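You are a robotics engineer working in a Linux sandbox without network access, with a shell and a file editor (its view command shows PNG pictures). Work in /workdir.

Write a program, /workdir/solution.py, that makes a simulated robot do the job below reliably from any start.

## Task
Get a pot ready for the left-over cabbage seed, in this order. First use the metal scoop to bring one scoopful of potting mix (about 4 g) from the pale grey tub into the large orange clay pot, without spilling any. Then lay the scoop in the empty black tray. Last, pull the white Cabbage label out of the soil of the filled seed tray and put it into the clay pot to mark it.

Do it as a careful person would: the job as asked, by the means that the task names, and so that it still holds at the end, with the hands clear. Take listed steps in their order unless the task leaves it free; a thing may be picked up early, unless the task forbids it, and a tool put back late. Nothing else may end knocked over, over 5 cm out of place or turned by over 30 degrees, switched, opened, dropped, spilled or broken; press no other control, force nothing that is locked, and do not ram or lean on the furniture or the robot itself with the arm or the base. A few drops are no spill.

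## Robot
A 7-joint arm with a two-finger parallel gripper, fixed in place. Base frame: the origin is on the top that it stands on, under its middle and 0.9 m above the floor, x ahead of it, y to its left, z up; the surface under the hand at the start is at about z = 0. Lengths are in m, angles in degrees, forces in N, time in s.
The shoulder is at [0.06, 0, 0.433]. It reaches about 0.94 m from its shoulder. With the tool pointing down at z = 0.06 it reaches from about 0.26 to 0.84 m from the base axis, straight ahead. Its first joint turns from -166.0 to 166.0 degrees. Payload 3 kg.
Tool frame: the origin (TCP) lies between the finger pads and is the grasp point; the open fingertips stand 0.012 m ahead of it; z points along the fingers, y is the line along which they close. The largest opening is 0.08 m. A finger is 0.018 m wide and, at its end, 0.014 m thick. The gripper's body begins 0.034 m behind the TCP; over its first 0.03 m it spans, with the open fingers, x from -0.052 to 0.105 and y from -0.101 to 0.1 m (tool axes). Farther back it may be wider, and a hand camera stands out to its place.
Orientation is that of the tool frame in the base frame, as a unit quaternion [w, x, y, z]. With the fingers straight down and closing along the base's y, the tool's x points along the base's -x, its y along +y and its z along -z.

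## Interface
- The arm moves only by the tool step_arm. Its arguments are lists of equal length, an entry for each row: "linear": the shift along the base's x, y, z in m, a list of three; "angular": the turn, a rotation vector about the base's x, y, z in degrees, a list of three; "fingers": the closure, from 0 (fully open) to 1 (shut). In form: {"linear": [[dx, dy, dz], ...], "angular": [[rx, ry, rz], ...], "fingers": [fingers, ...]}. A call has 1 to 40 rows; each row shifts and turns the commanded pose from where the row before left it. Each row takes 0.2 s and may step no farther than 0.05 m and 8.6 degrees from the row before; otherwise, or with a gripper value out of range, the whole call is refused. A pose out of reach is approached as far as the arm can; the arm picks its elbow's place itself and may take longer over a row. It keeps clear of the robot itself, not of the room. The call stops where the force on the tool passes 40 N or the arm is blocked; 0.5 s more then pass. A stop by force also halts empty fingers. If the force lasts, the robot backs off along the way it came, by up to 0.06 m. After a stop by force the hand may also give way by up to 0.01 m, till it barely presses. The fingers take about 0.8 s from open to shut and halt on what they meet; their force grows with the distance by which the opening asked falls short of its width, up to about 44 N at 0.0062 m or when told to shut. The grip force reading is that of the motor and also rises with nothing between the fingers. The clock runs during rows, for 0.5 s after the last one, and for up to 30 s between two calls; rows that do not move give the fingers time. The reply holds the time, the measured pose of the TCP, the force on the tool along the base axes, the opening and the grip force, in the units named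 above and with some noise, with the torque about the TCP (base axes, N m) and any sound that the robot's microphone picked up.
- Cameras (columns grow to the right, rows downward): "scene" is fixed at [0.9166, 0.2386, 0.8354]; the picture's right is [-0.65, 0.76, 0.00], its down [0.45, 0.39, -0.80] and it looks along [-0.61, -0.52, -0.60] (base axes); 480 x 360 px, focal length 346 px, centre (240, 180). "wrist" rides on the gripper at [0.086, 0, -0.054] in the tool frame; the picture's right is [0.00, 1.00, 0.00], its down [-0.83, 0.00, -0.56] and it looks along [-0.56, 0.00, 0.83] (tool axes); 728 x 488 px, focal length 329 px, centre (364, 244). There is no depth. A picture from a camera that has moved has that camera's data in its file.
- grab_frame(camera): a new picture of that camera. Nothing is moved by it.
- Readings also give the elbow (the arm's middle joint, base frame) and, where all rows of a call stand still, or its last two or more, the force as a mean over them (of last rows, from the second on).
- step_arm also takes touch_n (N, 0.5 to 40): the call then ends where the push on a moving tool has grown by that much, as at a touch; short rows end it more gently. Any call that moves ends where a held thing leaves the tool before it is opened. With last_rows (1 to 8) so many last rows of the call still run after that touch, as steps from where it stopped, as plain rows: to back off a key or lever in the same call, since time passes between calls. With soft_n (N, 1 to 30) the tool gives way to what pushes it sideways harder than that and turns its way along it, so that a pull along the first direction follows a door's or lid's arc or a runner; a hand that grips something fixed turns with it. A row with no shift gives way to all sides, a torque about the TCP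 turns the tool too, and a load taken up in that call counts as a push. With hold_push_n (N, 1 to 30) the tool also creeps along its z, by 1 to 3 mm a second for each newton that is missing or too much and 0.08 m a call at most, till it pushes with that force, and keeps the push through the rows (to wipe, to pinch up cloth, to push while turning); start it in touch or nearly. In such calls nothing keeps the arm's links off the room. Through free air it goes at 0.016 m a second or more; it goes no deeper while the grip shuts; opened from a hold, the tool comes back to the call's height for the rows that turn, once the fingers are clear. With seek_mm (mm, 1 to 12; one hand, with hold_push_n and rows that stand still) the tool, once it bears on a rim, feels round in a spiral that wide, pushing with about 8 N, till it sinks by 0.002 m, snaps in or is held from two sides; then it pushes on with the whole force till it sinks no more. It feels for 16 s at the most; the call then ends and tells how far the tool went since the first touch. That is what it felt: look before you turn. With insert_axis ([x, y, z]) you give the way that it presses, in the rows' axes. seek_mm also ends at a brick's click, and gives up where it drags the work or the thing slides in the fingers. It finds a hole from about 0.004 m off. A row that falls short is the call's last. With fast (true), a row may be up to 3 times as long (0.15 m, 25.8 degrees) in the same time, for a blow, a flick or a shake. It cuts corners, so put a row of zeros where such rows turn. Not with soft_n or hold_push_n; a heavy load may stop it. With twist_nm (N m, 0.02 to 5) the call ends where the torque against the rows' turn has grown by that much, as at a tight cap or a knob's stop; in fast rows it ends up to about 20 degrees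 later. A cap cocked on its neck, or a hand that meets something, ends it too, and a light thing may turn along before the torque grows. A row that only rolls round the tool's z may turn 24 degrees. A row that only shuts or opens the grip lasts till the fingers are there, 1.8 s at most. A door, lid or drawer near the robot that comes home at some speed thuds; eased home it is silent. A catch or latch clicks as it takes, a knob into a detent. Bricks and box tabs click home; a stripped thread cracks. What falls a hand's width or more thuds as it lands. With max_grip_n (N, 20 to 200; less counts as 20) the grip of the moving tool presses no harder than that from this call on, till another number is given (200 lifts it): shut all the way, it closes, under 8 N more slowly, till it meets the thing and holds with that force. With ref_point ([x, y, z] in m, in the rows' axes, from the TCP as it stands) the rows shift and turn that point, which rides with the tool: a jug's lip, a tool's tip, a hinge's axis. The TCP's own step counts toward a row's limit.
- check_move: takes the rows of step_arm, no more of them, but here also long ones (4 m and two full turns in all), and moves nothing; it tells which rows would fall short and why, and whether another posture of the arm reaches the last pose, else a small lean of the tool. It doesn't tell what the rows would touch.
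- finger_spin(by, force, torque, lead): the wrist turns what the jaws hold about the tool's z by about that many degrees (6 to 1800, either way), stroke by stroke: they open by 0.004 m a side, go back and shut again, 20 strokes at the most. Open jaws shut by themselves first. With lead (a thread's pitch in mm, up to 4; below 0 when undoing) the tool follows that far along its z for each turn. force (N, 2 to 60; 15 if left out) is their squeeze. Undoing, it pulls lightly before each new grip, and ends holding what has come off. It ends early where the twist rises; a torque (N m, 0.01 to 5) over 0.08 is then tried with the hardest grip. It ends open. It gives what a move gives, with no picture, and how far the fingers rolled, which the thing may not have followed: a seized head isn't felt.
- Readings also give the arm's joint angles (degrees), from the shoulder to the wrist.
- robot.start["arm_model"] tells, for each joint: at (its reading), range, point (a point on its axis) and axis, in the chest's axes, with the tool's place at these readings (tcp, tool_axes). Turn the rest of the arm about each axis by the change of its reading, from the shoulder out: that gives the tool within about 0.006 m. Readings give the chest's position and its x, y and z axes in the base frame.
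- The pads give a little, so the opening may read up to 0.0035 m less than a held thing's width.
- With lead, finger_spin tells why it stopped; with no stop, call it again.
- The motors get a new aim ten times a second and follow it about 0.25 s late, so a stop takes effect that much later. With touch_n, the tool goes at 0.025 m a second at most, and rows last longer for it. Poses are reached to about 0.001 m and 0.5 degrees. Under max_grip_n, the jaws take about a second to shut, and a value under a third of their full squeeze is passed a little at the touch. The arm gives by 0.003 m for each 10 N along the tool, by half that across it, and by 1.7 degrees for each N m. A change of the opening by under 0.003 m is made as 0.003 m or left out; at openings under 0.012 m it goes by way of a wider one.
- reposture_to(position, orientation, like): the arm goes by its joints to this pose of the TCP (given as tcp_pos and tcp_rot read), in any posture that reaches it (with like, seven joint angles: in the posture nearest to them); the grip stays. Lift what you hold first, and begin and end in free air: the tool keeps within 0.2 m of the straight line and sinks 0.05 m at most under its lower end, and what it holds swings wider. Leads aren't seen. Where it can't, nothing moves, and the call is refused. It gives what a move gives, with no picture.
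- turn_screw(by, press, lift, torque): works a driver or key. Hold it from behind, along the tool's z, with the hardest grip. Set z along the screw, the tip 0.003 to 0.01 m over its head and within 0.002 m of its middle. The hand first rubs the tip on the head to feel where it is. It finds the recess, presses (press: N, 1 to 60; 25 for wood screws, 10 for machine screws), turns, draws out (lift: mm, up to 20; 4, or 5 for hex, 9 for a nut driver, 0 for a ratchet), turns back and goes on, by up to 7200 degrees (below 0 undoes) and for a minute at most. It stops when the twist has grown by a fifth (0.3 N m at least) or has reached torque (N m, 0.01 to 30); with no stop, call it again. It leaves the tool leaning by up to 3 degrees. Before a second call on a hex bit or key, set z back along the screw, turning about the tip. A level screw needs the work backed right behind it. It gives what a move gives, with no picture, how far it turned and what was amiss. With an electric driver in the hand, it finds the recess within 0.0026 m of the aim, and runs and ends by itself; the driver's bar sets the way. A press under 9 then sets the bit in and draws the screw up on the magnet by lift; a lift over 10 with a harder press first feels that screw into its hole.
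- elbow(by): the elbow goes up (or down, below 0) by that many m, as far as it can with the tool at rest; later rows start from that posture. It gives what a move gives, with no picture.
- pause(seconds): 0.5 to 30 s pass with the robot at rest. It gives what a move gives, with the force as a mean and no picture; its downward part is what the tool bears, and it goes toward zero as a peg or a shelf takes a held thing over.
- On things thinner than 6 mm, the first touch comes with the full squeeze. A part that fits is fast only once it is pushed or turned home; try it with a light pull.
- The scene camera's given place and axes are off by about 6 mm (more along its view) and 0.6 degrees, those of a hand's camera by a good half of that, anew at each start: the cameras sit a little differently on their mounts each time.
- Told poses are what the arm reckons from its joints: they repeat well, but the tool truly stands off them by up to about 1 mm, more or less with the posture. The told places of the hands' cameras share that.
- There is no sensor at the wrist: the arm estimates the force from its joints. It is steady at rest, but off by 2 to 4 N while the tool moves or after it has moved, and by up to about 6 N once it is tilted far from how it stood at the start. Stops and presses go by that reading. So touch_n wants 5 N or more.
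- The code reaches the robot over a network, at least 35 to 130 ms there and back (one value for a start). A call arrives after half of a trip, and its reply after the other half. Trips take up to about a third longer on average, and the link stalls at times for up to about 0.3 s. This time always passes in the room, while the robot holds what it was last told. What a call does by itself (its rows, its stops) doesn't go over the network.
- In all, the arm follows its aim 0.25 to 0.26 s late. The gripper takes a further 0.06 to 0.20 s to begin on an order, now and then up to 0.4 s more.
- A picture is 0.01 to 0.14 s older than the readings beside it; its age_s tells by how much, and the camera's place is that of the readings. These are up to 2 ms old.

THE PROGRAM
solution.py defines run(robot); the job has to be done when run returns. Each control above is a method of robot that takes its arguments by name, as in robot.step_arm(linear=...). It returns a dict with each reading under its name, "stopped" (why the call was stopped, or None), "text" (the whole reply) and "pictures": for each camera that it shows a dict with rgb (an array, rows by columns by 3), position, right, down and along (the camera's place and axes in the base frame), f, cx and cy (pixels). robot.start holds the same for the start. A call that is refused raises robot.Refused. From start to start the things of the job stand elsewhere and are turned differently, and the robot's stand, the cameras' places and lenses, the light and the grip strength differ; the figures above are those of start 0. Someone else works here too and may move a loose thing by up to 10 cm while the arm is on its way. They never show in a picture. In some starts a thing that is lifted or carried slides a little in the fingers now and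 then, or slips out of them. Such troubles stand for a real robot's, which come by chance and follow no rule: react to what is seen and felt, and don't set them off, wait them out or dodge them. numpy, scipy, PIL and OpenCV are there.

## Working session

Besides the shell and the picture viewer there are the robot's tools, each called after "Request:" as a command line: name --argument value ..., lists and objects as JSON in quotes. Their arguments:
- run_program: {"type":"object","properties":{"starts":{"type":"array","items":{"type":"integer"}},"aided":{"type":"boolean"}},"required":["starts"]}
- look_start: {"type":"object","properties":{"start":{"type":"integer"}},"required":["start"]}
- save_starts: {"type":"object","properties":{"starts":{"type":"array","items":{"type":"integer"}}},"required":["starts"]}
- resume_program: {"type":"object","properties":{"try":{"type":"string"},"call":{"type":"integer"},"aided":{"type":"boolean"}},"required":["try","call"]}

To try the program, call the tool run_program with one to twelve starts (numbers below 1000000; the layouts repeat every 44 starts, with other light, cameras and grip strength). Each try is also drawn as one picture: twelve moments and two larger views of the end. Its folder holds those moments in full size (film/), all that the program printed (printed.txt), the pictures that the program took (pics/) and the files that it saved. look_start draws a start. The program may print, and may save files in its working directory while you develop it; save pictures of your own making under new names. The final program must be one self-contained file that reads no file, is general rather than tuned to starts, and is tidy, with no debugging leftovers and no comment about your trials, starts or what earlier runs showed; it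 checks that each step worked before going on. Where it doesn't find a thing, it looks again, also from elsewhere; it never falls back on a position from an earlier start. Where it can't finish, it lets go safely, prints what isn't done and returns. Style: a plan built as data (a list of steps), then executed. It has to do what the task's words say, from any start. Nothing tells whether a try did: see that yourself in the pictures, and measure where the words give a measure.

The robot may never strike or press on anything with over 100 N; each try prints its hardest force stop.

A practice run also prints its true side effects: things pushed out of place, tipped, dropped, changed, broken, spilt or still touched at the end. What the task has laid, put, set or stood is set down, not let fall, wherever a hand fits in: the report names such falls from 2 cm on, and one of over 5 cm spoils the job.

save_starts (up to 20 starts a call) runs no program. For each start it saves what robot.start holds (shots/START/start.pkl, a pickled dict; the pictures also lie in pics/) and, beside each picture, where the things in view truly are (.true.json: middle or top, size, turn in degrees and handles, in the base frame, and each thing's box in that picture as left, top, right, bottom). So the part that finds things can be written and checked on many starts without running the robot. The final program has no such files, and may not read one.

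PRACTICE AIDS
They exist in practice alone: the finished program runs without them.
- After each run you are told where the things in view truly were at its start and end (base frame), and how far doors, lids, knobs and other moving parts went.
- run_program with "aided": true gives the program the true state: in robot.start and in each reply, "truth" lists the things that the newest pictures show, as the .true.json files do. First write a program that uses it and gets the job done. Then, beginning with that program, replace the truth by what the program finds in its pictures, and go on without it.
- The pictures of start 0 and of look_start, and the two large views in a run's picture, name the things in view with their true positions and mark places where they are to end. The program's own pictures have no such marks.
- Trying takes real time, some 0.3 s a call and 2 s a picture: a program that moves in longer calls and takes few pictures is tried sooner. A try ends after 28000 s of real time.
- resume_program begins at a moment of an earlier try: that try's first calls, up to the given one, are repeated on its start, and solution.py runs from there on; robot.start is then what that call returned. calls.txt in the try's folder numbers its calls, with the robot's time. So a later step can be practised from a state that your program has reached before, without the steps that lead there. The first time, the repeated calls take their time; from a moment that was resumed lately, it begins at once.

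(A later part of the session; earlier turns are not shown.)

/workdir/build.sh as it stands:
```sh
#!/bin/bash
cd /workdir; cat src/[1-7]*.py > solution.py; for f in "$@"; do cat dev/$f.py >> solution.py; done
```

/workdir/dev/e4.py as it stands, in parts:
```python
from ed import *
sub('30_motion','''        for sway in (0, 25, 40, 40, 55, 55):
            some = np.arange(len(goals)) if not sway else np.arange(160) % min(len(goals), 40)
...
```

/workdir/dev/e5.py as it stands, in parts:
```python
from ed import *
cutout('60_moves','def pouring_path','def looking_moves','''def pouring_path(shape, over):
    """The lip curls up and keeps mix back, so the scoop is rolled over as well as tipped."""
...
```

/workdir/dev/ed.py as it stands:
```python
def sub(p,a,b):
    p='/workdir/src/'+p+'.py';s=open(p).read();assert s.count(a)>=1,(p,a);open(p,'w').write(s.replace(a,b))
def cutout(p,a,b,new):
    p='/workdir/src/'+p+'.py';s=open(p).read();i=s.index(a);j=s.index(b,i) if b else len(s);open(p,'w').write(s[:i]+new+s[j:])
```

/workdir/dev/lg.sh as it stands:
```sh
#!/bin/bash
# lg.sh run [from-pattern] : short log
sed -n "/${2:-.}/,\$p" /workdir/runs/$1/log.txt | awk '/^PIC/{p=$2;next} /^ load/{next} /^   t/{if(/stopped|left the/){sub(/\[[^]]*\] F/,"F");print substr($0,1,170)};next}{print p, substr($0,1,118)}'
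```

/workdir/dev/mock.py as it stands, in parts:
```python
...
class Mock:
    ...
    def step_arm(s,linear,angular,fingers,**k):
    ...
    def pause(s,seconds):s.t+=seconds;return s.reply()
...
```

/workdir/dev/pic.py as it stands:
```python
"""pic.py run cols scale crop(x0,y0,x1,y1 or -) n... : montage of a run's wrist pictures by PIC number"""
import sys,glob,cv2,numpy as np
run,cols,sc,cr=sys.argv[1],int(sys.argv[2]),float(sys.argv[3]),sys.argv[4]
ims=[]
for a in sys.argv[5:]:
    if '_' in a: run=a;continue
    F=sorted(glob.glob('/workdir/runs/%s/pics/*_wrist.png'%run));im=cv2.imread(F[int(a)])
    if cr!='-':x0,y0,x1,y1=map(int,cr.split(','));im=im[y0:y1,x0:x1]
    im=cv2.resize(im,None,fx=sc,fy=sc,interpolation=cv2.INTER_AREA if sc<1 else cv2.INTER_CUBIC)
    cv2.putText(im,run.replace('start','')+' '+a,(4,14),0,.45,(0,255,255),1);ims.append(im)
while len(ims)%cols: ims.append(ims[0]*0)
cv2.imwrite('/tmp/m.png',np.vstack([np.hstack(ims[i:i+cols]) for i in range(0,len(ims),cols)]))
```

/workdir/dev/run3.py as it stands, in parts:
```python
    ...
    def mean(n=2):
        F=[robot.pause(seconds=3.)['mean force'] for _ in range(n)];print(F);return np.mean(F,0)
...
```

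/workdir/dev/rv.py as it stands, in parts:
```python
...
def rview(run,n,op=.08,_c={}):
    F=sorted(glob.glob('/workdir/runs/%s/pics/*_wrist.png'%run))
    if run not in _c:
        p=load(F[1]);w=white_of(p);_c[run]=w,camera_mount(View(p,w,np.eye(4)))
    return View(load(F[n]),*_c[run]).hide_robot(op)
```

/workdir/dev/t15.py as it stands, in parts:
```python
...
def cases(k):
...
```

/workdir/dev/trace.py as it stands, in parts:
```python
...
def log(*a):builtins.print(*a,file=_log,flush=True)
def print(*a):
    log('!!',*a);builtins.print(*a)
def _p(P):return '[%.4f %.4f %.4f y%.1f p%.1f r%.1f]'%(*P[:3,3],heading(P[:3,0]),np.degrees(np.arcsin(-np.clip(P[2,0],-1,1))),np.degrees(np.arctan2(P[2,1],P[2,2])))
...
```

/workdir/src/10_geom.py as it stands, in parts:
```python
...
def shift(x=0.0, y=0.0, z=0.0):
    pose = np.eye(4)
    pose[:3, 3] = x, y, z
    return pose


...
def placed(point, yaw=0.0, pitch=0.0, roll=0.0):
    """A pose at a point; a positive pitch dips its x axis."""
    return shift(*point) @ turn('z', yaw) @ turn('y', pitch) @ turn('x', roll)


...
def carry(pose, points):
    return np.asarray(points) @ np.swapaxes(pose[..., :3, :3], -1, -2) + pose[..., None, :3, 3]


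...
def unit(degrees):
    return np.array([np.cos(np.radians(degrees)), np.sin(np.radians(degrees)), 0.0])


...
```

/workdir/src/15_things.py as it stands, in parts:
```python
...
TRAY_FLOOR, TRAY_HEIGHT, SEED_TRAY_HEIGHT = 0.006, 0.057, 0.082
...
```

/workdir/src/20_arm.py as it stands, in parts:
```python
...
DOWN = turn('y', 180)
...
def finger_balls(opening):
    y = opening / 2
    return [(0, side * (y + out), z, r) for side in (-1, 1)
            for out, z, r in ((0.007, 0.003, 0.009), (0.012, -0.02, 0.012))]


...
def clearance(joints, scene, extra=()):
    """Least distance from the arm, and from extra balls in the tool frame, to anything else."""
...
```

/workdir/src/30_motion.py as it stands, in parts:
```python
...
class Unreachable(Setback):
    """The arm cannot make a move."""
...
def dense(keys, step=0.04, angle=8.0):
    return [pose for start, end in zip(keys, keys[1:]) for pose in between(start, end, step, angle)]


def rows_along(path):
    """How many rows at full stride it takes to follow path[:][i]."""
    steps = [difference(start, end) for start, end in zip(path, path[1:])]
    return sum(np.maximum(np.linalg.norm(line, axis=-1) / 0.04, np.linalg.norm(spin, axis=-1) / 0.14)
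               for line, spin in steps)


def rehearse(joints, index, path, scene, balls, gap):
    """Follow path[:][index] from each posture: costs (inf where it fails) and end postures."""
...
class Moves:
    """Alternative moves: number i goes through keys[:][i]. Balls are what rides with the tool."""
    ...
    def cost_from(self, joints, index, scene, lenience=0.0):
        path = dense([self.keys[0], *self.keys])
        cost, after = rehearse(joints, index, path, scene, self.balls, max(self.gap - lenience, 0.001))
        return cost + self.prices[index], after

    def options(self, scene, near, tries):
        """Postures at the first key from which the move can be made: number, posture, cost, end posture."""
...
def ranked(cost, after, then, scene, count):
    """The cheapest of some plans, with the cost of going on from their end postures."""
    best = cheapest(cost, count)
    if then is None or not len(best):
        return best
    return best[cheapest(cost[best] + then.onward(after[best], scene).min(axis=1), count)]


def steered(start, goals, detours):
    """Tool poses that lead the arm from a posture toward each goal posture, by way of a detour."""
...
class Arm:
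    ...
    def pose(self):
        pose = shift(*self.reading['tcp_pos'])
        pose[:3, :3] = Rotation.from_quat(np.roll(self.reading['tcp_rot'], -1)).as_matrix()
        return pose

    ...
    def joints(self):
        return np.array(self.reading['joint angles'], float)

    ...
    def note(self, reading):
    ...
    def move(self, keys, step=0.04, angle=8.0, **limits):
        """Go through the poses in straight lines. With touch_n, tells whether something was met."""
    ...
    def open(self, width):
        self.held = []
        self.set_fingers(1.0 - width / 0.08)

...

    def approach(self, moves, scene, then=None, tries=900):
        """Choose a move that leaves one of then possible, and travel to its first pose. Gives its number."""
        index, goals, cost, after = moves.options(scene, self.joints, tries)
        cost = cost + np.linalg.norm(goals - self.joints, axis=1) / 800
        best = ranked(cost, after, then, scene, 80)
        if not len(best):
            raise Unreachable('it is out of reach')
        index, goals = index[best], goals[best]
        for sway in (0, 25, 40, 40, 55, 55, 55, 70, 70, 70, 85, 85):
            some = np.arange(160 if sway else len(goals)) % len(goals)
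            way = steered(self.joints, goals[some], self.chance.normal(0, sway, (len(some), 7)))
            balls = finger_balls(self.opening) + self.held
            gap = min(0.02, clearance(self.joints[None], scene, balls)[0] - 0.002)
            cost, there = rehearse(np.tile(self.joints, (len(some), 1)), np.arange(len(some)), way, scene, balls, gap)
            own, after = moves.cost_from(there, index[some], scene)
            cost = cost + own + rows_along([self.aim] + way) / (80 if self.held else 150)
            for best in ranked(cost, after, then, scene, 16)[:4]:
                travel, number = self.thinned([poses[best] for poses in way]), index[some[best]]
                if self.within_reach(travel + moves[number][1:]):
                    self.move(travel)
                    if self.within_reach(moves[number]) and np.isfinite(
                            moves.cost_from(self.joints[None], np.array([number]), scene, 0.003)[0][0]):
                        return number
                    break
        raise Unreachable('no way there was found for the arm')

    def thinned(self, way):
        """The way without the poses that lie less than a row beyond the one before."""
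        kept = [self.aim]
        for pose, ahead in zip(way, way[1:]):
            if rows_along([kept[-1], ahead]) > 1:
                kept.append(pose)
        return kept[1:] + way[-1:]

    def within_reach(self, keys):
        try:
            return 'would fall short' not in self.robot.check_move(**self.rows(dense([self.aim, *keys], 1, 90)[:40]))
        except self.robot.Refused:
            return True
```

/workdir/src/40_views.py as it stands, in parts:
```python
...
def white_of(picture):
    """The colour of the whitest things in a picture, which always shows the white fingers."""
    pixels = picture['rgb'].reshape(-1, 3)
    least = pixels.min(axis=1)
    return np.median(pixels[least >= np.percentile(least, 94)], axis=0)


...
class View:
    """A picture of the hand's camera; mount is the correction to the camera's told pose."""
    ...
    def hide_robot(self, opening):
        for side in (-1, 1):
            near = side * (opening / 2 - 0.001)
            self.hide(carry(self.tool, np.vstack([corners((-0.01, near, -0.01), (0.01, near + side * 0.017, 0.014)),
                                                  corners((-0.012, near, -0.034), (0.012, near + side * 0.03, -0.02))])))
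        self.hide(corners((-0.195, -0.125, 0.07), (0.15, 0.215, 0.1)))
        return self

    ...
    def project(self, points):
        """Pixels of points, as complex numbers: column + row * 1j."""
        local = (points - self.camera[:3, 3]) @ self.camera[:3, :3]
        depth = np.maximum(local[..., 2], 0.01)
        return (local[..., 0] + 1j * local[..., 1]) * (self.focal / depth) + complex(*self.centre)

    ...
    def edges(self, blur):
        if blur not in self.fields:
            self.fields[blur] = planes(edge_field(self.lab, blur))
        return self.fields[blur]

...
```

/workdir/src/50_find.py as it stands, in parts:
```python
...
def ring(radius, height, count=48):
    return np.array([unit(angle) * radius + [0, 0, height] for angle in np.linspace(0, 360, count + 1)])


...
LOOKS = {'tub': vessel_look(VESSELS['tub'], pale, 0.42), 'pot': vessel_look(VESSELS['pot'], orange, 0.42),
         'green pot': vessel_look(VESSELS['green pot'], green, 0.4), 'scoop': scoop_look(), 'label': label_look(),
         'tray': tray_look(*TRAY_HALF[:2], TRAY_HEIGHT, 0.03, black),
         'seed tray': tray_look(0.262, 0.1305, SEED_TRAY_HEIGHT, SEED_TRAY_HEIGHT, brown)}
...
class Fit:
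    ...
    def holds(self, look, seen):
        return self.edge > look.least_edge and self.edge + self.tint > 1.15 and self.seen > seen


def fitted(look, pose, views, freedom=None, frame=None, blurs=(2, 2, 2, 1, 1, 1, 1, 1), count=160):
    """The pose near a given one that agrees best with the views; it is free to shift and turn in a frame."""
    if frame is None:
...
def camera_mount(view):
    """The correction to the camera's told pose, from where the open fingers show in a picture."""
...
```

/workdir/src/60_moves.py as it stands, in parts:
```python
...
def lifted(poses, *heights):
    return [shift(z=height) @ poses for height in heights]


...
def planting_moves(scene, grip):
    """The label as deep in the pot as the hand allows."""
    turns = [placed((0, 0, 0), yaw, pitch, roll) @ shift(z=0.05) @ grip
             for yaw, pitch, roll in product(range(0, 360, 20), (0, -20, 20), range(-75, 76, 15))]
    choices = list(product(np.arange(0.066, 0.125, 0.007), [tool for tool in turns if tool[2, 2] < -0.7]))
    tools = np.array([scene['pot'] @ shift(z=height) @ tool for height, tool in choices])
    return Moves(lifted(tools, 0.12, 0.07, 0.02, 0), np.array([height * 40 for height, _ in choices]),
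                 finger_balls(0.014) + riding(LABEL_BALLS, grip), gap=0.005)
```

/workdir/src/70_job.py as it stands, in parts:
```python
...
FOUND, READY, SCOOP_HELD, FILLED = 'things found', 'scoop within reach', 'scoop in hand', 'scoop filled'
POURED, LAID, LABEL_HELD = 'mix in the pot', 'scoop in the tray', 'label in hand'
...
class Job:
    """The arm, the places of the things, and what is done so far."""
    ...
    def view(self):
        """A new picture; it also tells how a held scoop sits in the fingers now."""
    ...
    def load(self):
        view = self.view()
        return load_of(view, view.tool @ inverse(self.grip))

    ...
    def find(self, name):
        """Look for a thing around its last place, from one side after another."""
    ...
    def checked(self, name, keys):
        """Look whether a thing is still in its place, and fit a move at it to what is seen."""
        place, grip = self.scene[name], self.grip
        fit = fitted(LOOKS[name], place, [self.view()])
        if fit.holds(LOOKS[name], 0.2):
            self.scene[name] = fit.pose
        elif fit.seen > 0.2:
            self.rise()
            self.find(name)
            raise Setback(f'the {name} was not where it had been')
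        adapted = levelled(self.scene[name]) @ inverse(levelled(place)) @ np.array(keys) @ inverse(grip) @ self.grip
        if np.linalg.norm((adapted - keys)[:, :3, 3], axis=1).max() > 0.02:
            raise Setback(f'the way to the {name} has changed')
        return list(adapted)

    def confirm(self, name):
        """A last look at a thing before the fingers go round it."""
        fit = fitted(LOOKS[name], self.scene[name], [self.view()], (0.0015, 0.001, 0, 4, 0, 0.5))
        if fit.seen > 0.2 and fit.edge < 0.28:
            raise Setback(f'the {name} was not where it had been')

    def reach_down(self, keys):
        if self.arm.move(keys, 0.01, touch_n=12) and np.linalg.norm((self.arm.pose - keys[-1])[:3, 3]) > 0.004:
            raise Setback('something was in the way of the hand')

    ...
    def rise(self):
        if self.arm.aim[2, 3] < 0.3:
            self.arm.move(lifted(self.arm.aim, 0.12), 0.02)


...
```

View /tmp/m.png

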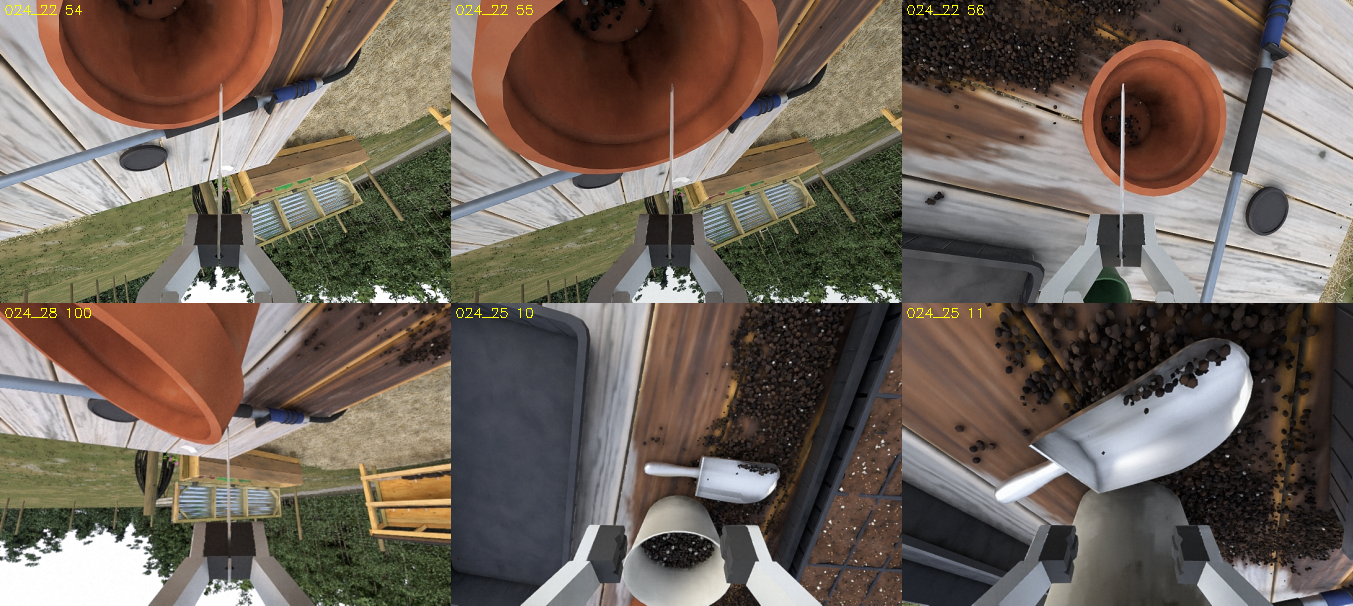

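```bash
cd /workdir && cat > dev/slips.py <<'EOF'
import re,glob,numpy as np,sys
for f in sorted(glob.glob('runs/0[12]*/log.txt'))+sorted(glob.glob('runs/0[3-9]*/log.txt')):
    prev=None;pin=None;step=''
    for l in open(f):
        if l.startswith('##'):step=l.split()[1]
        m=re.match(r'\s+t ([\d.]+) \[([^]]*)\] .* w ([\d.]+)(.*)',l)
        if not m:continue
        t,p,w=float(m[1]),np.array(eval(m[2])),float(m[3])
        if prev and w<prev[2]-.008 and w>.0003 and np.linalg.norm(p-prev[1])<.006:pin=(t,p,w)
        if 'left the tool' in m[4] and pin:print(f[5:-8],step,'w',pin[2],'dt %.1f'%(t-pin[0]),'dz %.3f'%(p-pin[1])[2],'dxy %.3f'%np.linalg.norm((p-pin[1])[:2]))
        prev=(t,p,w)
EOF
python3 dev/slips.py; for n in pot tub tray scoop label; do echo $n; grep -h "^ fitted $n " runs/02[2-4]*/log.txt | sed 's/.*] //' | awk '{e=substr($1,2);t=substr($2,2);s=substr($3,2); if(s>0.2)print e,t,s}' | sort -n | head -14 | tr '\n' ';'; echo; done; cat dev/rv.py
```

```text
020_start3 pull_label w 0.0007 dt 1.4 dz 0.030 dxy 0.001
021_start0 take_scoop w 0.0213 dt 1.7 dz 0.107 dxy 0.017
021_start2 take_scoop w 0.0217 dt 1.3 dz 0.067 dxy 0.001
021_start2 pull_label w 0.001 dt 1.3 dz 0.031 dxy 0.002
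021_start9 fetch_scoop w 0.0192 dt 85.7 dz 0.160 dxy 0.494
022_start19 fetch_scoop w 0.022 dt 1.3 dz 0.016 dxy 0.074
022_start19 take_scoop w 0.0216 dt 2.0 dz 0.111 dxy 0.000
022_start19 fetch_scoop w 0.0213 dt 2.3 dz 0.016 dxy 0.116
022_start3 pull_label w 0.0007 dt 1.6 dz 0.041 dxy 0.001
023_start14 take_scoop w 0.0218 dt 1.2 dz 0.067 dxy 0.001
023_start17 take_scoop w 0.0214 dt 1.2 dz 0.067 dxy 0.000
023_start17 take_scoop w 0.0214 dt 1.3 dz 0.066 dxy 0.001
023_start19 take_scoop w 0.02 dt 1.2 dz 0.066 dxy 0.001
024_start12 dig w 0.0211 dt 9.0 dz 0.120 dxy 0.078
024_start23 pull_label w 0.0014 dt 1.6 dz 0.044 dxy 0.001
024_start25 pull_label w 0.0015 dt 1.7 dz 0.039 dxy 0.002
024_start28 fetch_scoop w 0.0213 dt 2.2 dz 0.015 dxy 0.066
pot
0.30 0.98 0.94;0.35 0.58 0.65;0.36 0.98 0.93;0.37 0.98 0.86;0.37 0.98 0.93;0.38 0.97 1.00;0.41 0.90 1.00;0.42 0.90 1.00;0.44 0.96 1.00;0.45 0.94 1.00;0.47 0.91 0.93;0.57 0.97 0.72;0.58 0.88 0.69;0.58 0.97 0.72;
tub
0.56 0.89 0.22;0.56 0.94 0.36;0.59 0.92 0.22;0.59 0.92 0.24;0.59 0.96 0.51;0.59 0.96 0.53;0.60 0.95 0.39;0.60 0.95 0.46;0.60 0.96 0.53;0.60 0.96 0.54;0.60 0.97 0.54;0.61 0.91 0.22;0.61 0.91 0.24;0.61 0.91 0.24;
tray
0.73 0.93 0.33;0.75 0.89 0.28;0.77 0.90 0.36;0.79 0.87 0.35;0.83 0.92 0.51;0.86 0.87 0.35;0.86 0.87 0.44;0.86 0.90 0.37;0.87 0.91 0.42;0.89 0.84 0.50;0.89 0.89 0.33;0.90 0.86 0.33;0.91 0.90 0.41;0.94 0.81 0.40;
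scoop
-0.06 0.93 0.27;-0.05 0.94 1.00;0.09 0.01 0.75;0.43 0.98 1.00;0.45 0.98 1.00;0.58 0.98 0.96;0.61 0.92 0.96;0.61 0.93 0.33;0.63 0.66 0.78;0.65 0.89 1.00;0.66 0.93 0.30;0.67 0.95 0.56;0.68 0.98 0.86;0.69 0.95 0.96;
label
0.39 0.94 1.00;0.43 0.97 1.00;0.51 0.92 1.00;0.56 0.94 1.00;0.58 0.94 1.00;0.63 0.97 1.00;0.68 0.85 1.00;0.68 0.98 1.00;0.70 0.98 1.00;0.77 0.89 1.00;0.77 0.96 1.00;0.77 0.97 1.00;0.78 0.98 1.00;0.78 0.98 1.00;
from t5 import *
def rview(run,n,op=.08,_c={}):
    F=sorted(glob.glob('/workdir/runs/%s/pics/*_wrist.png'%run))
    if run not in _c:
        p=load(F[1]);w=white_of(p);_c[run]=w,camera_mount(View(p,w,np.eye(4)))
    return View(load(F[n]),*_c[run]).hide_robot(op)
```

```bash
cd /workdir/dev && cat > t23.py <<'EOF'
from rv import *
import re
rng=np.random.default_rng(0);res={}
for run in ('024_start22','024_start23','024_start28','024_start31','024_start26','023_start13'):
    for l in open(f'/workdir/runs/{run}/log.txt'):
        if l.startswith('PIC'):n=int(l.split()[1])
        m=re.match(r' fitted (pot|tub|tray|scoop) \[(\S+) (\S+) (\S+) y(\S+) p\S+ r(\S+)\]',l)
        if not m or len(res.get((run,m[1]),[]))>=16: continue
        v=rview(run,n,.02);P=placed([float(m[i]) for i in(2,3,4)],float(m[5]),0,float(m[6]))
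        for k in range(4):
            d=rng.uniform(.025,.1);Q=shift(*unit(rng.uniform(0,360))*d)@P
            f=fitted(LOOKS[m[1]],Q,[v]);res.setdefault((run,m[1]),[]).append((f.edge,f.tint,f.seen,d,np.linalg.norm((f.pose-P)[:3,3])))
for name in('pot','tub','tray','scoop'):
    a=np.array(sum([v for k,v in res.items() if k[1]==name],[]));a=a[a[:,4]>.012]
    print(name,len(a),'unseen',(a[:,2]<.2).sum());a=a[a[:,2]>.2];print(a[np.argsort(-a[:,0])[:8]].round(2).tolist())
EOF
python3 t23.py
```

```text
pot 91 unseen 1
[[0.32, 0.56, 0.58, 0.04, 0.03], [0.32, 0.96, 0.42, 0.03, 0.03], [0.28, 0.88, 0.5, 0.06, 0.04], [0.27, 0.83, 0.54, 0.03, 0.04], [0.27, 0.95, 0.39, 0.07, 0.05], [0.25, 0.84, 0.61, 0.03, 0.04], [0.25, 0.42, 0.82, 0.06, 0.04], [0.25, 0.54, 0.79, 0.04, 0.04]]
tub 79 unseen 2
[[0.26, 0.89, 0.71, 0.03, 0.03], [0.26, 0.89, 0.71, 0.03, 0.03], [0.21, 0.93, 0.25, 0.07, 0.09], [0.21, 0.62, 0.81, 0.07, 0.07], [0.21, 0.56, 0.81, 0.05, 0.07], [0.21, 0.58, 0.5, 0.1, 0.09], [0.2, 0.43, 1.0, 0.08, 0.1], [0.2, 0.62, 0.79, 0.06, 0.06]]
tray 48 unseen 0
[[0.97, 0.7, 0.36, 0.04, 0.03], [0.92, 0.61, 0.31, 0.03, 0.02], [0.78, 0.71, 0.35, 0.03, 0.03], [0.77, 0.5, 0.57, 0.04, 0.04], [0.7, 0.74, 0.5, 0.07, 0.06], [0.67, 0.52, 0.51, 0.03, 0.03], [0.65, 0.74, 0.42, 0.1, 0.09], [0.65, 0.74, 0.5, 0.06, 0.06]]
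scoop 75 unseen 5
[[0.41, 0.49, 0.42, 0.07, 0.06], [0.34, 0.87, 0.45, 0.03, 0.02], [0.33, 0.86, 0.64, 0.03, 0.03], [0.32, 0.32, 0.42, 0.04, 0.03], [0.32, 0.56, 0.65, 0.04, 0.04], [0.31, 0.96, 0.63, 0.04, 0.02], [0.31, 0.31, 0.77, 0.08, 0.08], [0.29, 0.7, 0.8, 0.04, 0.02]]
```

```bash
cd /workdir/dev && cat > t24.py <<'EOF'
from rv import *
import re
rng=np.random.default_rng(0);cases=[]
for run in ('024_start22','024_start28','024_start31','023_start13'):
    for l in open(f'/workdir/runs/{run}/log.txt'):
        if l.startswith('PIC'):n=int(l.split()[1])
        m=re.match(r' fitted (pot) \[(\S+) (\S+) (\S+) y(\S+) p\S+ r(\S+)\]',l)
        if m: cases.append((run,n,rview(run,n,.02 if n<30 else .002)))
T={'024_start22':(.871,.305),'024_start28':(.863,.243),'024_start31':(.744,-.488),'023_start13':(.792,-.271)}
for name,fr,bl in(('now',None,(2,2,2,1,1,1,1,1)),('b2',None,(4,4,2,2,2,2)),('b3',None,(6,4,4,3,3,3)),('b2z',(.004,.004,.0015,0,0,0),(4,4,4,2,2,2,2))):
    tr=[];fa=[]
    for run,n,v in cases:
        P=shift(*T[run]);f=fitted(LOOKS['pot'],P,[v],fr,blurs=bl);tr.append((f.edge,*(f.pose-P)[:3,3]*1e3))
        for k in range(3):
            Q=shift(*unit(rng.uniform(0,360))*rng.uniform(.03,.1))@P;f=fitted(LOOKS['pot'],Q,[v],fr,blurs=bl)
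            if f.seen>.2 and np.linalg.norm((f.pose-P)[:3,3])>.012:fa.append(f.edge)
    tr=np.array(tr);print(name,'true',np.sort(tr[:,0])[:8].round(2),'err',np.abs(tr[:,1:]).mean(0).round(1),np.abs(tr[:,1:]).max(0).round(1),'false',np.sort(fa)[-5:].round(2))
EOF
python3 t24.py
```

```text
now true [0.3  0.33 0.34 0.35 0.35 0.35 0.39 0.41] err [2.5 1.8 0. ] [10.9  5.8  0. ] false [0.3  0.3  0.3  0.33 0.35]
b2 true [0.39 0.41 0.43 0.43 0.47 0.48 0.49 0.49] err [2.1 1.5 0. ] [10.   3.7  0. ] false [0.35 0.35 0.35 0.36 0.42]
b3 true [0.32 0.39 0.39 0.4  0.4  0.48 0.49 0.54] err [2.1 1.8 0. ] [10.6 20.2  0. ] false [0.34 0.35 0.36 0.38 0.43]
b2z true [0.44 0.45 0.45 0.47 0.48 0.5  0.56 0.64] err [1.2 0.8 1.4] [11.6  4.1  2.9] false [0.39 0.41 0.41 0.41 0.45]
```

```bash
cd /workdir/dev && cat > t25.py <<'EOF'
from rv import *
ims=[]
for run,n,P in(('024_start22',55,(.871,.305)),('024_start22',56,(.871,.305)),('024_start28',100,(.863,.243)),('024_start22',1,None)):
    v=rview(run,n,.002);im=cv2.cvtColor(v.rgb,cv2.COLOR_RGB2BGR)
    if P:
        for r,h in((.078,.139),(.07,.14)):
            for p in v.project(carry(shift(*P),ring(r,h,96))):cv2.circle(im,(int(p.real+.5),int(p.imag+.5)),1,(0,255,0),-1)
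    ims.append(im);print(run,(v.mount[:3,3]*1e3).round(1),Rotation.from_matrix(v.mount[:3,:3]).as_rotvec(degrees=True).round(2),v.focal)
cv2.imwrite('/tmp/m.png',cv2.resize(np.vstack([np.hstack(ims[:2]),np.hstack(ims[2:])]),None,fx=.9,fy=.9,interpolation=cv2.INTER_AREA))
EOF
python3 t25.py
```

```text
024_start22 [ 2.5 -0.3  1. ] [-0.   -0.   -0.01] 329.3
024_start22 [ 2.5 -0.3  1. ] [-0.   -0.   -0.01] 329.3
024_start28 [-1.1 -0.3  7.8] [ 0.   -0.    0.44] 329.3
024_start22 [ 2.5 -0.3  1. ] [-0.   -0.   -0.01] 329.3
```

View /tmp/m.png

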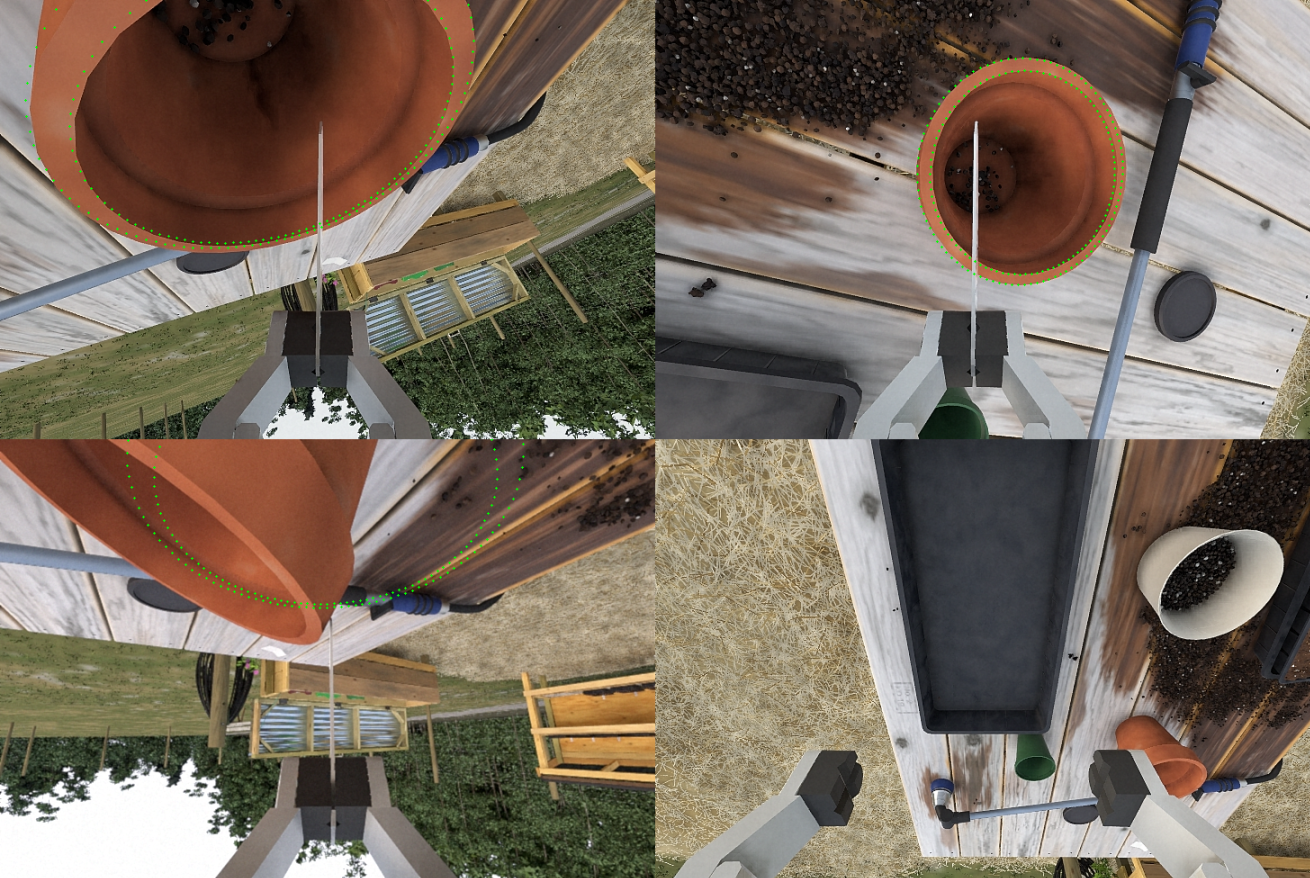

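```bash
cd /workdir && sed -n '/## put_label_in_pot/,$p' runs/024_start28/log.txt | head -42 | cut -c1-150;  grep -B5 -m1 '## put_label_in_pot' runs/024_start28/log.txt | cut -c1-150; python3 dev/pic.py 024_start28 3 0.6 - 100 101 102 103 104 105
```

```text
## put_label_in_pot  t 599.2 lip 0.0238
   t 604.2 [0.8404, 0.2308, 0.2475] [-13.5, 57.7, 34.1, 84.2, -44.3, 9.3, 9.6] F [-1.0, 1.8, 1.0] w 0.001  
   t 605.5 [0.8408, 0.23, 0.248] [-13.2, 57.4, 33.7, 84.1, -44.5, 9.5, 9.7] F [-0.9, 2.2, 2.1] w 0.001  
PIC 100
 fitted pot [0.8521 0.2424 0.0000 y0.0 p-0.0 r0.0] e0.35 t0.58 s0.65 moved 10.2
   t 607.5 [0.8413, 0.2293, 0.3679] [-19.5, 48.0, 43.7, 86.3, -39.8, 20.1, 6.2] F [-2.0, 2.4, -0.1] w 0.001  
   t 612.0 [0.8065, 0.1691, 0.2464] [-19.6, 53.3, 37.5, 82.8, -0.7, 40.3, 73.1] F [-0.8, 0.5, 2.2] w 0.001  
   t 613.2 [0.8067, 0.1689, 0.2467] [-19.6, 53.3, 37.5, 82.8, -0.8, 40.3, 73.0] F [-0.7, 0.6, 2.0] w 0.001  
PIC 101
 found pot [0.8642 0.2417 0.0000 y0.0 p-0.0 r0.0] e0.96 t0.98 s1.00
!! put_label_in_pot: the pot was not where it had been
   t 615.3 [0.8056, 0.1693, 0.3668] [-21.8, 43.9, 40.8, 80.7, 1.0, 50.7, 76.7] F [-2.6, 1.5, 0.2] w 0.001  
## put_label_in_pot  t 615.3 lip 0.0238
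   t 619.3 [0.8518, 0.2499, 0.2394] [11.7, 60.0, 14.9, 59.5, -42.5, 50.0, 72.7] F [-0.5, 0.3, 1.2] w 0.001  
   t 620.6 [0.8516, 0.25, 0.239] [11.7, 60.0, 15.0, 59.6, -42.5, 50.0, 72.8] F [-0.5, 0.3, 1.3] w 0.001  
PIC 102
 fitted pot [0.8651 0.2418 0.0000 y0.0 p-0.0 r0.0] e0.78 t0.98 s0.81 moved 0.9
   t 623.4 [0.8528, 0.2498, 0.1893] [12.7, 65.4, 13.2, 56.8, -43.0, 47.1, 73.9] F [-1.0, 2.7, 0.5] w 0.001  
   t 624.5 [0.8527, 0.2497, 0.1892] [12.7, 65.4, 13.2, 56.8, -43.0, 47.1, 73.9] F [-1.1, 2.7, 0.5] w 0.001  
PIC 103
 fitted pot [0.8650 0.2406 0.0000 y0.0 p-0.0 r0.0] e0.38 t0.97 s1.00 moved 1.1
   t 626.6 [0.8529, 0.2495, 0.3091] [12.0, 54.5, 15.0, 59.2, -38.9, 54.9, 69.2] F [-1.3, 0.3, -0.2] w 0.001  
   t 629.6 [0.8097, 0.1692, 0.2471] [-20.2, 54.3, 38.6, 81.8, -2.0, 40.6, 73.6] F [-0.1, 1.5, 2.8] w 0.001  
   t 630.8 [0.8097, 0.1695, 0.2471] [-20.2, 54.4, 38.6, 81.7, -2.1, 40.7, 73.6] F [-0.1, 1.4, 2.8] w 0.001  
PIC 104
 found pot [0.8642 0.2419 0.0000 y0.0 p-0.0 r0.0] e0.97 t0.94 s1.00
!! put_label_in_pot: the pot was not where it had been
   t 632.8 [0.8096, 0.1689, 0.367] [-22.1, 45.2, 41.8, 79.3, -0.1, 51.2, 77.1] F [-3.3, 1.4, 1.4] w 0.001  
## put_label_in_pot  t 632.8 lip 0.0238
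   t 636.4 [0.8523, 0.2501, 0.2398] [12.4, 60.0, 13.7, 59.3, -41.0, 49.8, 72.1] F [-0.1, 2.4, 0.2] w 0.001  
   t 637.7 [0.8523, 0.2502, 0.2396] [12.4, 60.0, 13.8, 59.3, -40.9, 49.8, 72.1] F [0.0, 1.5, 0.0] w 0.001  
PIC 105
 fitted pot [0.8649 0.2418 0.0000 y0.0 p-0.0 r0.0] e0.79 t0.98 s0.81 moved 0.6
   t 640.5 [0.8525, 0.2503, 0.1897] [12.2, 65.5, 14.3, 56.8, -43.8, 47.5, 74.1] F [0.7, 2.0, 0.0] w 0.001  
   t 641.6 [0.8526, 0.2501, 0.1897] [12.1, 65.4, 14.3, 56.8, -43.8, 47.5, 74.1] F [0.6, 2.1, 0.2] w 0.001  
PIC 106
 fitted pot [0.8647 0.2412 0.0000 y0.0 p-0.0 r0.0] e0.44 t0.96 s1.00 moved 0.7
   t 644.4 [0.8528, 0.2495, 0.1398] [13.3, 71.9, 12.8, 52.0, -43.8, 45.4, 74.6] F [0.0, 2.3, 1.9] w 0.001  
   t 647.0 [0.8533, 0.2493, 0.1201] [13.8, 75.1, 12.2, 48.9, -43.6, 45.0, 74.3] F [-1.4, 2.9, 2.3] w 0.001  
   t 648.0 [0.8532, 0.2494, 0.1199] [13.8, 75.1, 12.2, 48.9, -43.6, 45.0, 74.3] F [-1.5, 2.8, 2.4] w 0.014  
   t 649.8 [0.8523, 0.2496, 0.2396] [11.1, 60.4, 16.1, 59.0, -43.2, 50.6, 72.7] F [-0.8, 1.8, -0.6] w 0.014  
   t 651.3 [0.8526, 0.2496, 0.2398] [11.1, 60.4, 16.1, 59.0, -43.2, 50.5, 72.7] F [-0.4, 2.4, -0.6] w 0.0798  
   t 591.7 [0.6153, 0.5813, 0.1927] [22.1, 76.5, 50.6, 48.3, -42.1, 66.4, -45.7] F [-1.8, -0.4, 2.3] w 0.0262  
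   t 594.8 [0.6147, 0.581, 0.1336] [24.7, 82.5, 48.2, 43.5, -42.0, 63.3, -47.6] F [-0.1, 1.1, 1.7] w 0.0262  
   t 596.2 [0.6142, 0.5812, 0.1332] [24.7, 82.3, 48.0, 43.9, -42.2, 63.1, -46.9] F [-4.1, 0.4, 4.4] w 0.001  
   t 598.4 [0.6148, 0.5814, 0.1933] [21.5, 76.8, 52.1, 48.6, -43.8, 66.7, -44.9] F [-0.9, 0.4, 0.4] w 0.001  
   t 599.2 [0.6146, 0.5813, 0.2128] [21.0, 75.0, 52.4, 49.4, -43.2, 67.9, -44.7] F [-0.1, 1.3, 1.2] w 0.001  
## put_label_in_pot  t 599.2 lip 0.0238
```

View /tmp/m.png

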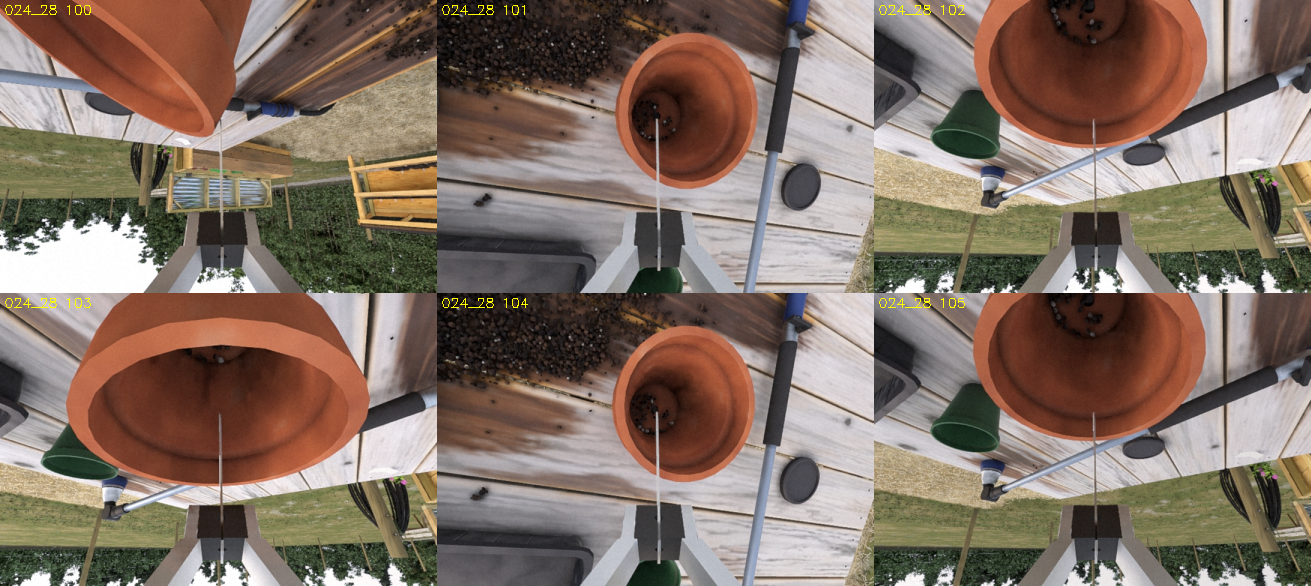

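```bash
cd /workdir/dev && cat > e7.py <<'EOF'
from ed import *
cutout('30_motion','    def approach(self','    def thinned','''    def approach(self, moves, scene, then=None):
        """Choose a move that leaves one of then possible, and travel to its first pose. Gives its number."""
        index, goals, cost, after = moves.options(scene, self.joints, 900)
        best = ranked(cost + np.linalg.norm(goals - self.joints, axis=1) / 800, after, then, scene, 80)
        if not len(best):
            raise Unreachable('it is out of reach')
        for sway in (0, 25, 40, 40, 55, 55, 55, 70, 70, 70, 85, 85):
            some = np.resize(best, 160) if sway else best
            way = steered(self.joints, goals[some], self.chance.normal(0, sway, (len(some), 7)))
            cost, there = self.rehearsed(way, scene, 0.025)
            own, after = moves.cost_from(there, index[some], scene)
            cost = cost + own + rows_along([self.aim] + way) / (80 if self.held else 150)
            for i in ranked(cost, after, then, scene, 16)[:6]:
                travel, number = self.thinned([poses[i] for poses in way]), index[some[i]]
                if self.is_free(travel, scene) and self.within_reach(travel + moves[number][1:]):
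                    self.move(travel)
                    left = moves.cost_from(self.joints[None], np.array([number]), scene, 0.003)[0][0]
                    if np.isfinite(left) and self.within_reach(moves[number]):
                        return number
                    break
        raise Unreachable('no way there was found for the arm')

    def rehearsed(self, way, scene, gap):
        """Costs and end postures of some ways from here, which keep a gap or at least the present one."""
        balls, count = finger_balls(self.opening) + self.held, len(way[0])
        gap = min(gap, clearance(self.joints[None], scene, balls)[0] - 0.002)
        return rehearse(np.tile(self.joints, (count, 1)), np.arange(count), way, scene, balls, gap)

    def is_free(self, keys, scene):
        """Rehearse one way in steps so short that no thin rim can hide between two of them."""
        way = np.array(dense([self.aim, *keys], 0.02, 5))[:, None]
        return np.isfinite(self.rehearsed(way, scene, 0.018)[0][0])

''')
sub('60_moves','lifted(tools, 0.12, 0.07, 0.02, 0)','lifted(tools, 0.17, 0.08, 0.02, 0)')
sub('70_job','elif fit.seen > 0.2:','elif fit.is_missing():')
sub('70_job','''        fit = fitted(LOOKS[name], self.scene[name], [self.view()], (0.0015, 0.001, 0, 4, 0, 0.5))
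        if fit.seen > 0.2 and fit.edge < 0.28:
''','''        if fitted(LOOKS[name], self.scene[name], [self.view()], (0.0015, 0.001, 0, 4, 0, 0.5)).is_missing():
''')
sub('50_find','''self.seen > seen
''','''self.seen > seen

    def is_missing(self):
        return self.seen > 0.2 and (self.edge < 0.28 or self.edge + self.tint < 1)
''')
EOF
python3 e7.py; cd ..; ./build.sh trace; python3 -c "import solution"; rm -f log.txt; grep -n "grab_frame\|step_arm" runs/024_start12/calls.txt | awk '$2>405 && $2<470' | head -30; grep -n '## pull_label' runs/024_start12/log.txt | head -2; dev/lg.sh 024_start12 pull_label | head -8
```

```text
286:286 407.8 s step_arm
288:288 408.9 s grab_frame
289:289 413.0 s step_arm
290:290 417.4 s step_arm
292:292 423.4 s step_arm
294:294 424.5 s grab_frame
296:296 427.4 s step_arm
299:299 428.6 s grab_frame
300:300 432.5 s step_arm
302:302 433.6 s grab_frame
303:303 436.6 s step_arm
304:304 438.5 s step_arm
305:305 440.1 s step_arm
306:306 442.3 s step_arm
308:308 443.4 s grab_frame
310:310 451.1 s step_arm
313:313 452.3 s grab_frame
315:315 454.4 s step_arm
318:318 455.6 s grab_frame
320:320 458.2 s step_arm
323:323 459.4 s grab_frame
325:325 461.7 s step_arm
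328:328 462.8 s grab_frame
424:## pull_label  t 443.3 lip 0.0251
446:## pull_label  t 474.1 lip 0.0251
 ## pull_label  t 443.3 lip 0.0251
75  found seed tray [0.7704 0.0090 0.0000 y143.8 p-0.0 r0.0] e0.86 t0.69 s0.71
76  found label [0.9918 -0.0915 0.1420 y-36.7 p-0.0 r0.0] e0.85 t0.99 s1.44
79  found label [0.9891 -0.0908 0.1420 y146.2 p-0.0 r0.0] e0.92 t0.99 s3.00
79  fitted label [0.9894 -0.0912 0.1418 y147.6 p-2.1 r-0.2] e1.02 t0.99 s3.00 moved 0.5
79 !! pull_label: it is out of reach
79 ## pull_label  t 474.1 lip 0.0251
80  found seed tray [0.7697 0.0107 0.0000 y143.9 p-0.0 r0.0] e0.86 t0.69 s1.00
```

```bash
cd /workdir && cat > dev/resume.py <<'EOF'


def resumed(robot, scene):
    r = robot.step_arm(linear=[[0, 0, 0]], angular=[[0, 0, 0]], fingers=[0.0])
    r = robot.pause(seconds=0.6)
    job = Job(robot)
    job.arm.reading, job.arm.fingers = r, 0.0
    job.arm.aim = job.arm.pose
    job.scene = dict(scene)
    job.facts = {FOUND, POURED, LAID}
    return job


S12 = {'tub': shift(.543, -.233), 'pot': shift(.808, -.449), 'tray': placed((.454, -.541, 0), -45),
       'seed tray': placed((.769, .012, 0), -36), 'green pot': shift(.778, -.707)}
EOF
cat > dev/exp5.py <<'EOF'


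def run(robot):
    job = resumed(robot, S12)
    tray = job.scene['seed tray']
    for push in (12, 25):
        spot = carry(tray, [(-0.1, -0.06, SEED_TRAY_HEIGHT)])[0]
        tools = np.array([placed(spot + [0, 0, 0.012], yaw) @ DOWN for yaw in range(0, 360, 30)])
        pull = shift(-0.04, 0, 0)
        moves = Moves(lifted(tools, 0.08, 0.012, 0.002) + lifted(pull @ tools, 0.002, 0.08))
        keys = moves[job.travel(moves)]
        job.arm.open(0)
        job.reach_down(keys[1:2])
        job.arm.move(lifted(keys[2], -0.02), 0.002, touch_n=6)
        for i in range(4):
            r = robot.step_arm(linear=[[-0.002, 0, 0]] * 5, angular=[[0, 0, 0]] * 5, fingers=[1.0] * 5, hold_push_n=push)
            builtins.print(push, r['tcp_pos'], r['ft_force'], r['stopped'])
            job.arm.note(r)
        job.arm.aim = job.arm.pose
        job.rise()
        job.arm.open(0.08)
        job.find('seed tray')
        builtins.print(_p(job.scene['seed tray']))
EOF
./build.sh trace resume exp5
```

```text
(no output)
```

Request:
resume_program --try "024_start12" --call 308

```text
start 12: the program crashed; ended at 493 s after 31 calls; force stops 0; side effects: cabbage flat was pushed out of place; picture: runs/025_start12/film.png
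truly, at the start (base frame, m): potting scoop middle [0.227, -0.141, 0.021], turned -66.0 degrees; potting mix tub middle [0.544, -0.232, 0.056], turned 34.0 degrees; clay plant pot middle [0.808, -0.449, 0.07], turned 146.0 degrees; spare flat middle [0.453, -0.537, 0.029], turned -45.0 degrees; cabbage label middle [0.988, -0.089, 0.09], turned -36.0 degrees
truly, at the end (base frame, m): potting scoop middle [0.546, -0.574, 0.025], turned 150.0 degrees; potting mix tub middle [0.543, -0.233, 0.056], turned 34.0 degrees; clay plant pot middle [0.808, -0.449, 0.07], turned 146.0 degrees; spare flat middle [0.454, -0.541, 0.029], turned -45.0 degrees; cabbage label middle [0.924, -0.086, 0.09], turned -34.0 degrees; cabbage cell insert middle [0.705, 0.013, 0.043], turned -36.0 degrees; cabbage seed tray middle [0.714, 0.014, 0.029], turned -36.0 degrees
12 [0.6499, 0.0225, 0.0942] [10.2, -0.4, 13.2] None
12 [0.6397, 0.0227, 0.0943] [9.5, 1.0, 10.8] None
12 [0.6301, 0.0227, 0.0944] [11.1, -1.0, 12.9] None
12 [0.6185, 0.0228, 0.0941] [8.5, 1.4, 14.3] None
[0.6335 0.0923 0.0000 y144.6 p-0.0 r0.0]
25 [0.6472, 0.0223, 0.0944] [11.0, 0.6, 22.8] None
25 [0.6378, 0.0223, 0.0942] [14.1, 1.4, 25.9] None
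25 [0.6268, 0.0224, 0.0943] [10.7, 0.5, 25.2] None
25 [0.6177, 0.0219, 0.0942] [14.8, -0.9, 24.3] None
Traceback (most recent call last):
  File "solution.py", line 1555, in run
    job.rise()
    ~~~~~~~~^^
  File "solution.py", line 1201, in rise
    self.arm.move(lifted(self.arm.aim, 0.12), 0.02)
    ~~~~~~~~~~~~~^^^^^^^^^^^^^^^^^^^^^^^^^^^^^^^^^^
  File "solution.py", line 433, in move
    raise Setback('the arm fell short of its aim')
<run_path>.Setback: the arm fell short of its aim
```

```bash
cd /workdir && grep -E 'PIC|found' runs/025_start12/log.txt; grep -h 'found seed tray' runs/02[34]*/log.txt | sed 's/.*] //' | sort | awk 'NR<12' | tr '\n' ';'; ls runs/025_start12/pics | head; cd dev; cat > t26.py <<'EOF'
from rv import *
F=sorted(glob.glob('/workdir/runs/025_start12/pics/*_wrist.png'))
p=load(F[-2]);w=white_of(p);mt=camera_mount(View(p,w,np.eye(4)));v=View(load(F[-1]),w,mt).hide_robot(.08)
L=LOOKS['seed tray'];im=cv2.cvtColor(v.rgb,cv2.COLOR_RGB2BGR)
for P,c in((placed((.737,.012,0),-36),(0,255,0)),(placed((.6335,.0923,0),144.6),(0,0,255))):
    f=fitted(L,P,[v]);print(f.pose[:2,3],f.edge,f.tint,f.seen)
    for p in v.project(carry(f.pose,L.edges[:,:3])):cv2.circle(im,(int(p.real+.5),int(p.imag+.5)),2,c,-1)
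cv2.imwrite('/tmp/m.png',im)
EOF
python3 t26.py
```

```text
PIC 1
PIC 2
 found seed tray [0.6335 0.0923 0.0000 y144.6 p-0.0 r0.0] e0.56 t0.94 s0.63
e0.62 t0.85 s0.70;e0.63 t0.80 s0.74;e0.63 t0.98 s1.82;e0.64 t0.90 s3.14;e0.64 t0.97 s3.27;e0.65 t0.82 s0.86;e0.65 t0.86 s1.00;e0.66 t0.91 s1.61;e0.68 t0.85 s1.00;e0.68 t0.85 s1.00;e0.70 t0.68 s1.00;349_wrist.json
349_wrist.png
353_wrist.json
353_wrist.png
371_wrist.json
371_wrist.png
[0.73643568 0.011292  ] 0.7488425475813837 0.7399181161785873 0.8061224222183228
[0.63344332 0.09233477] 0.5616582259023291 0.9370671042809467 0.6326530575752258
```

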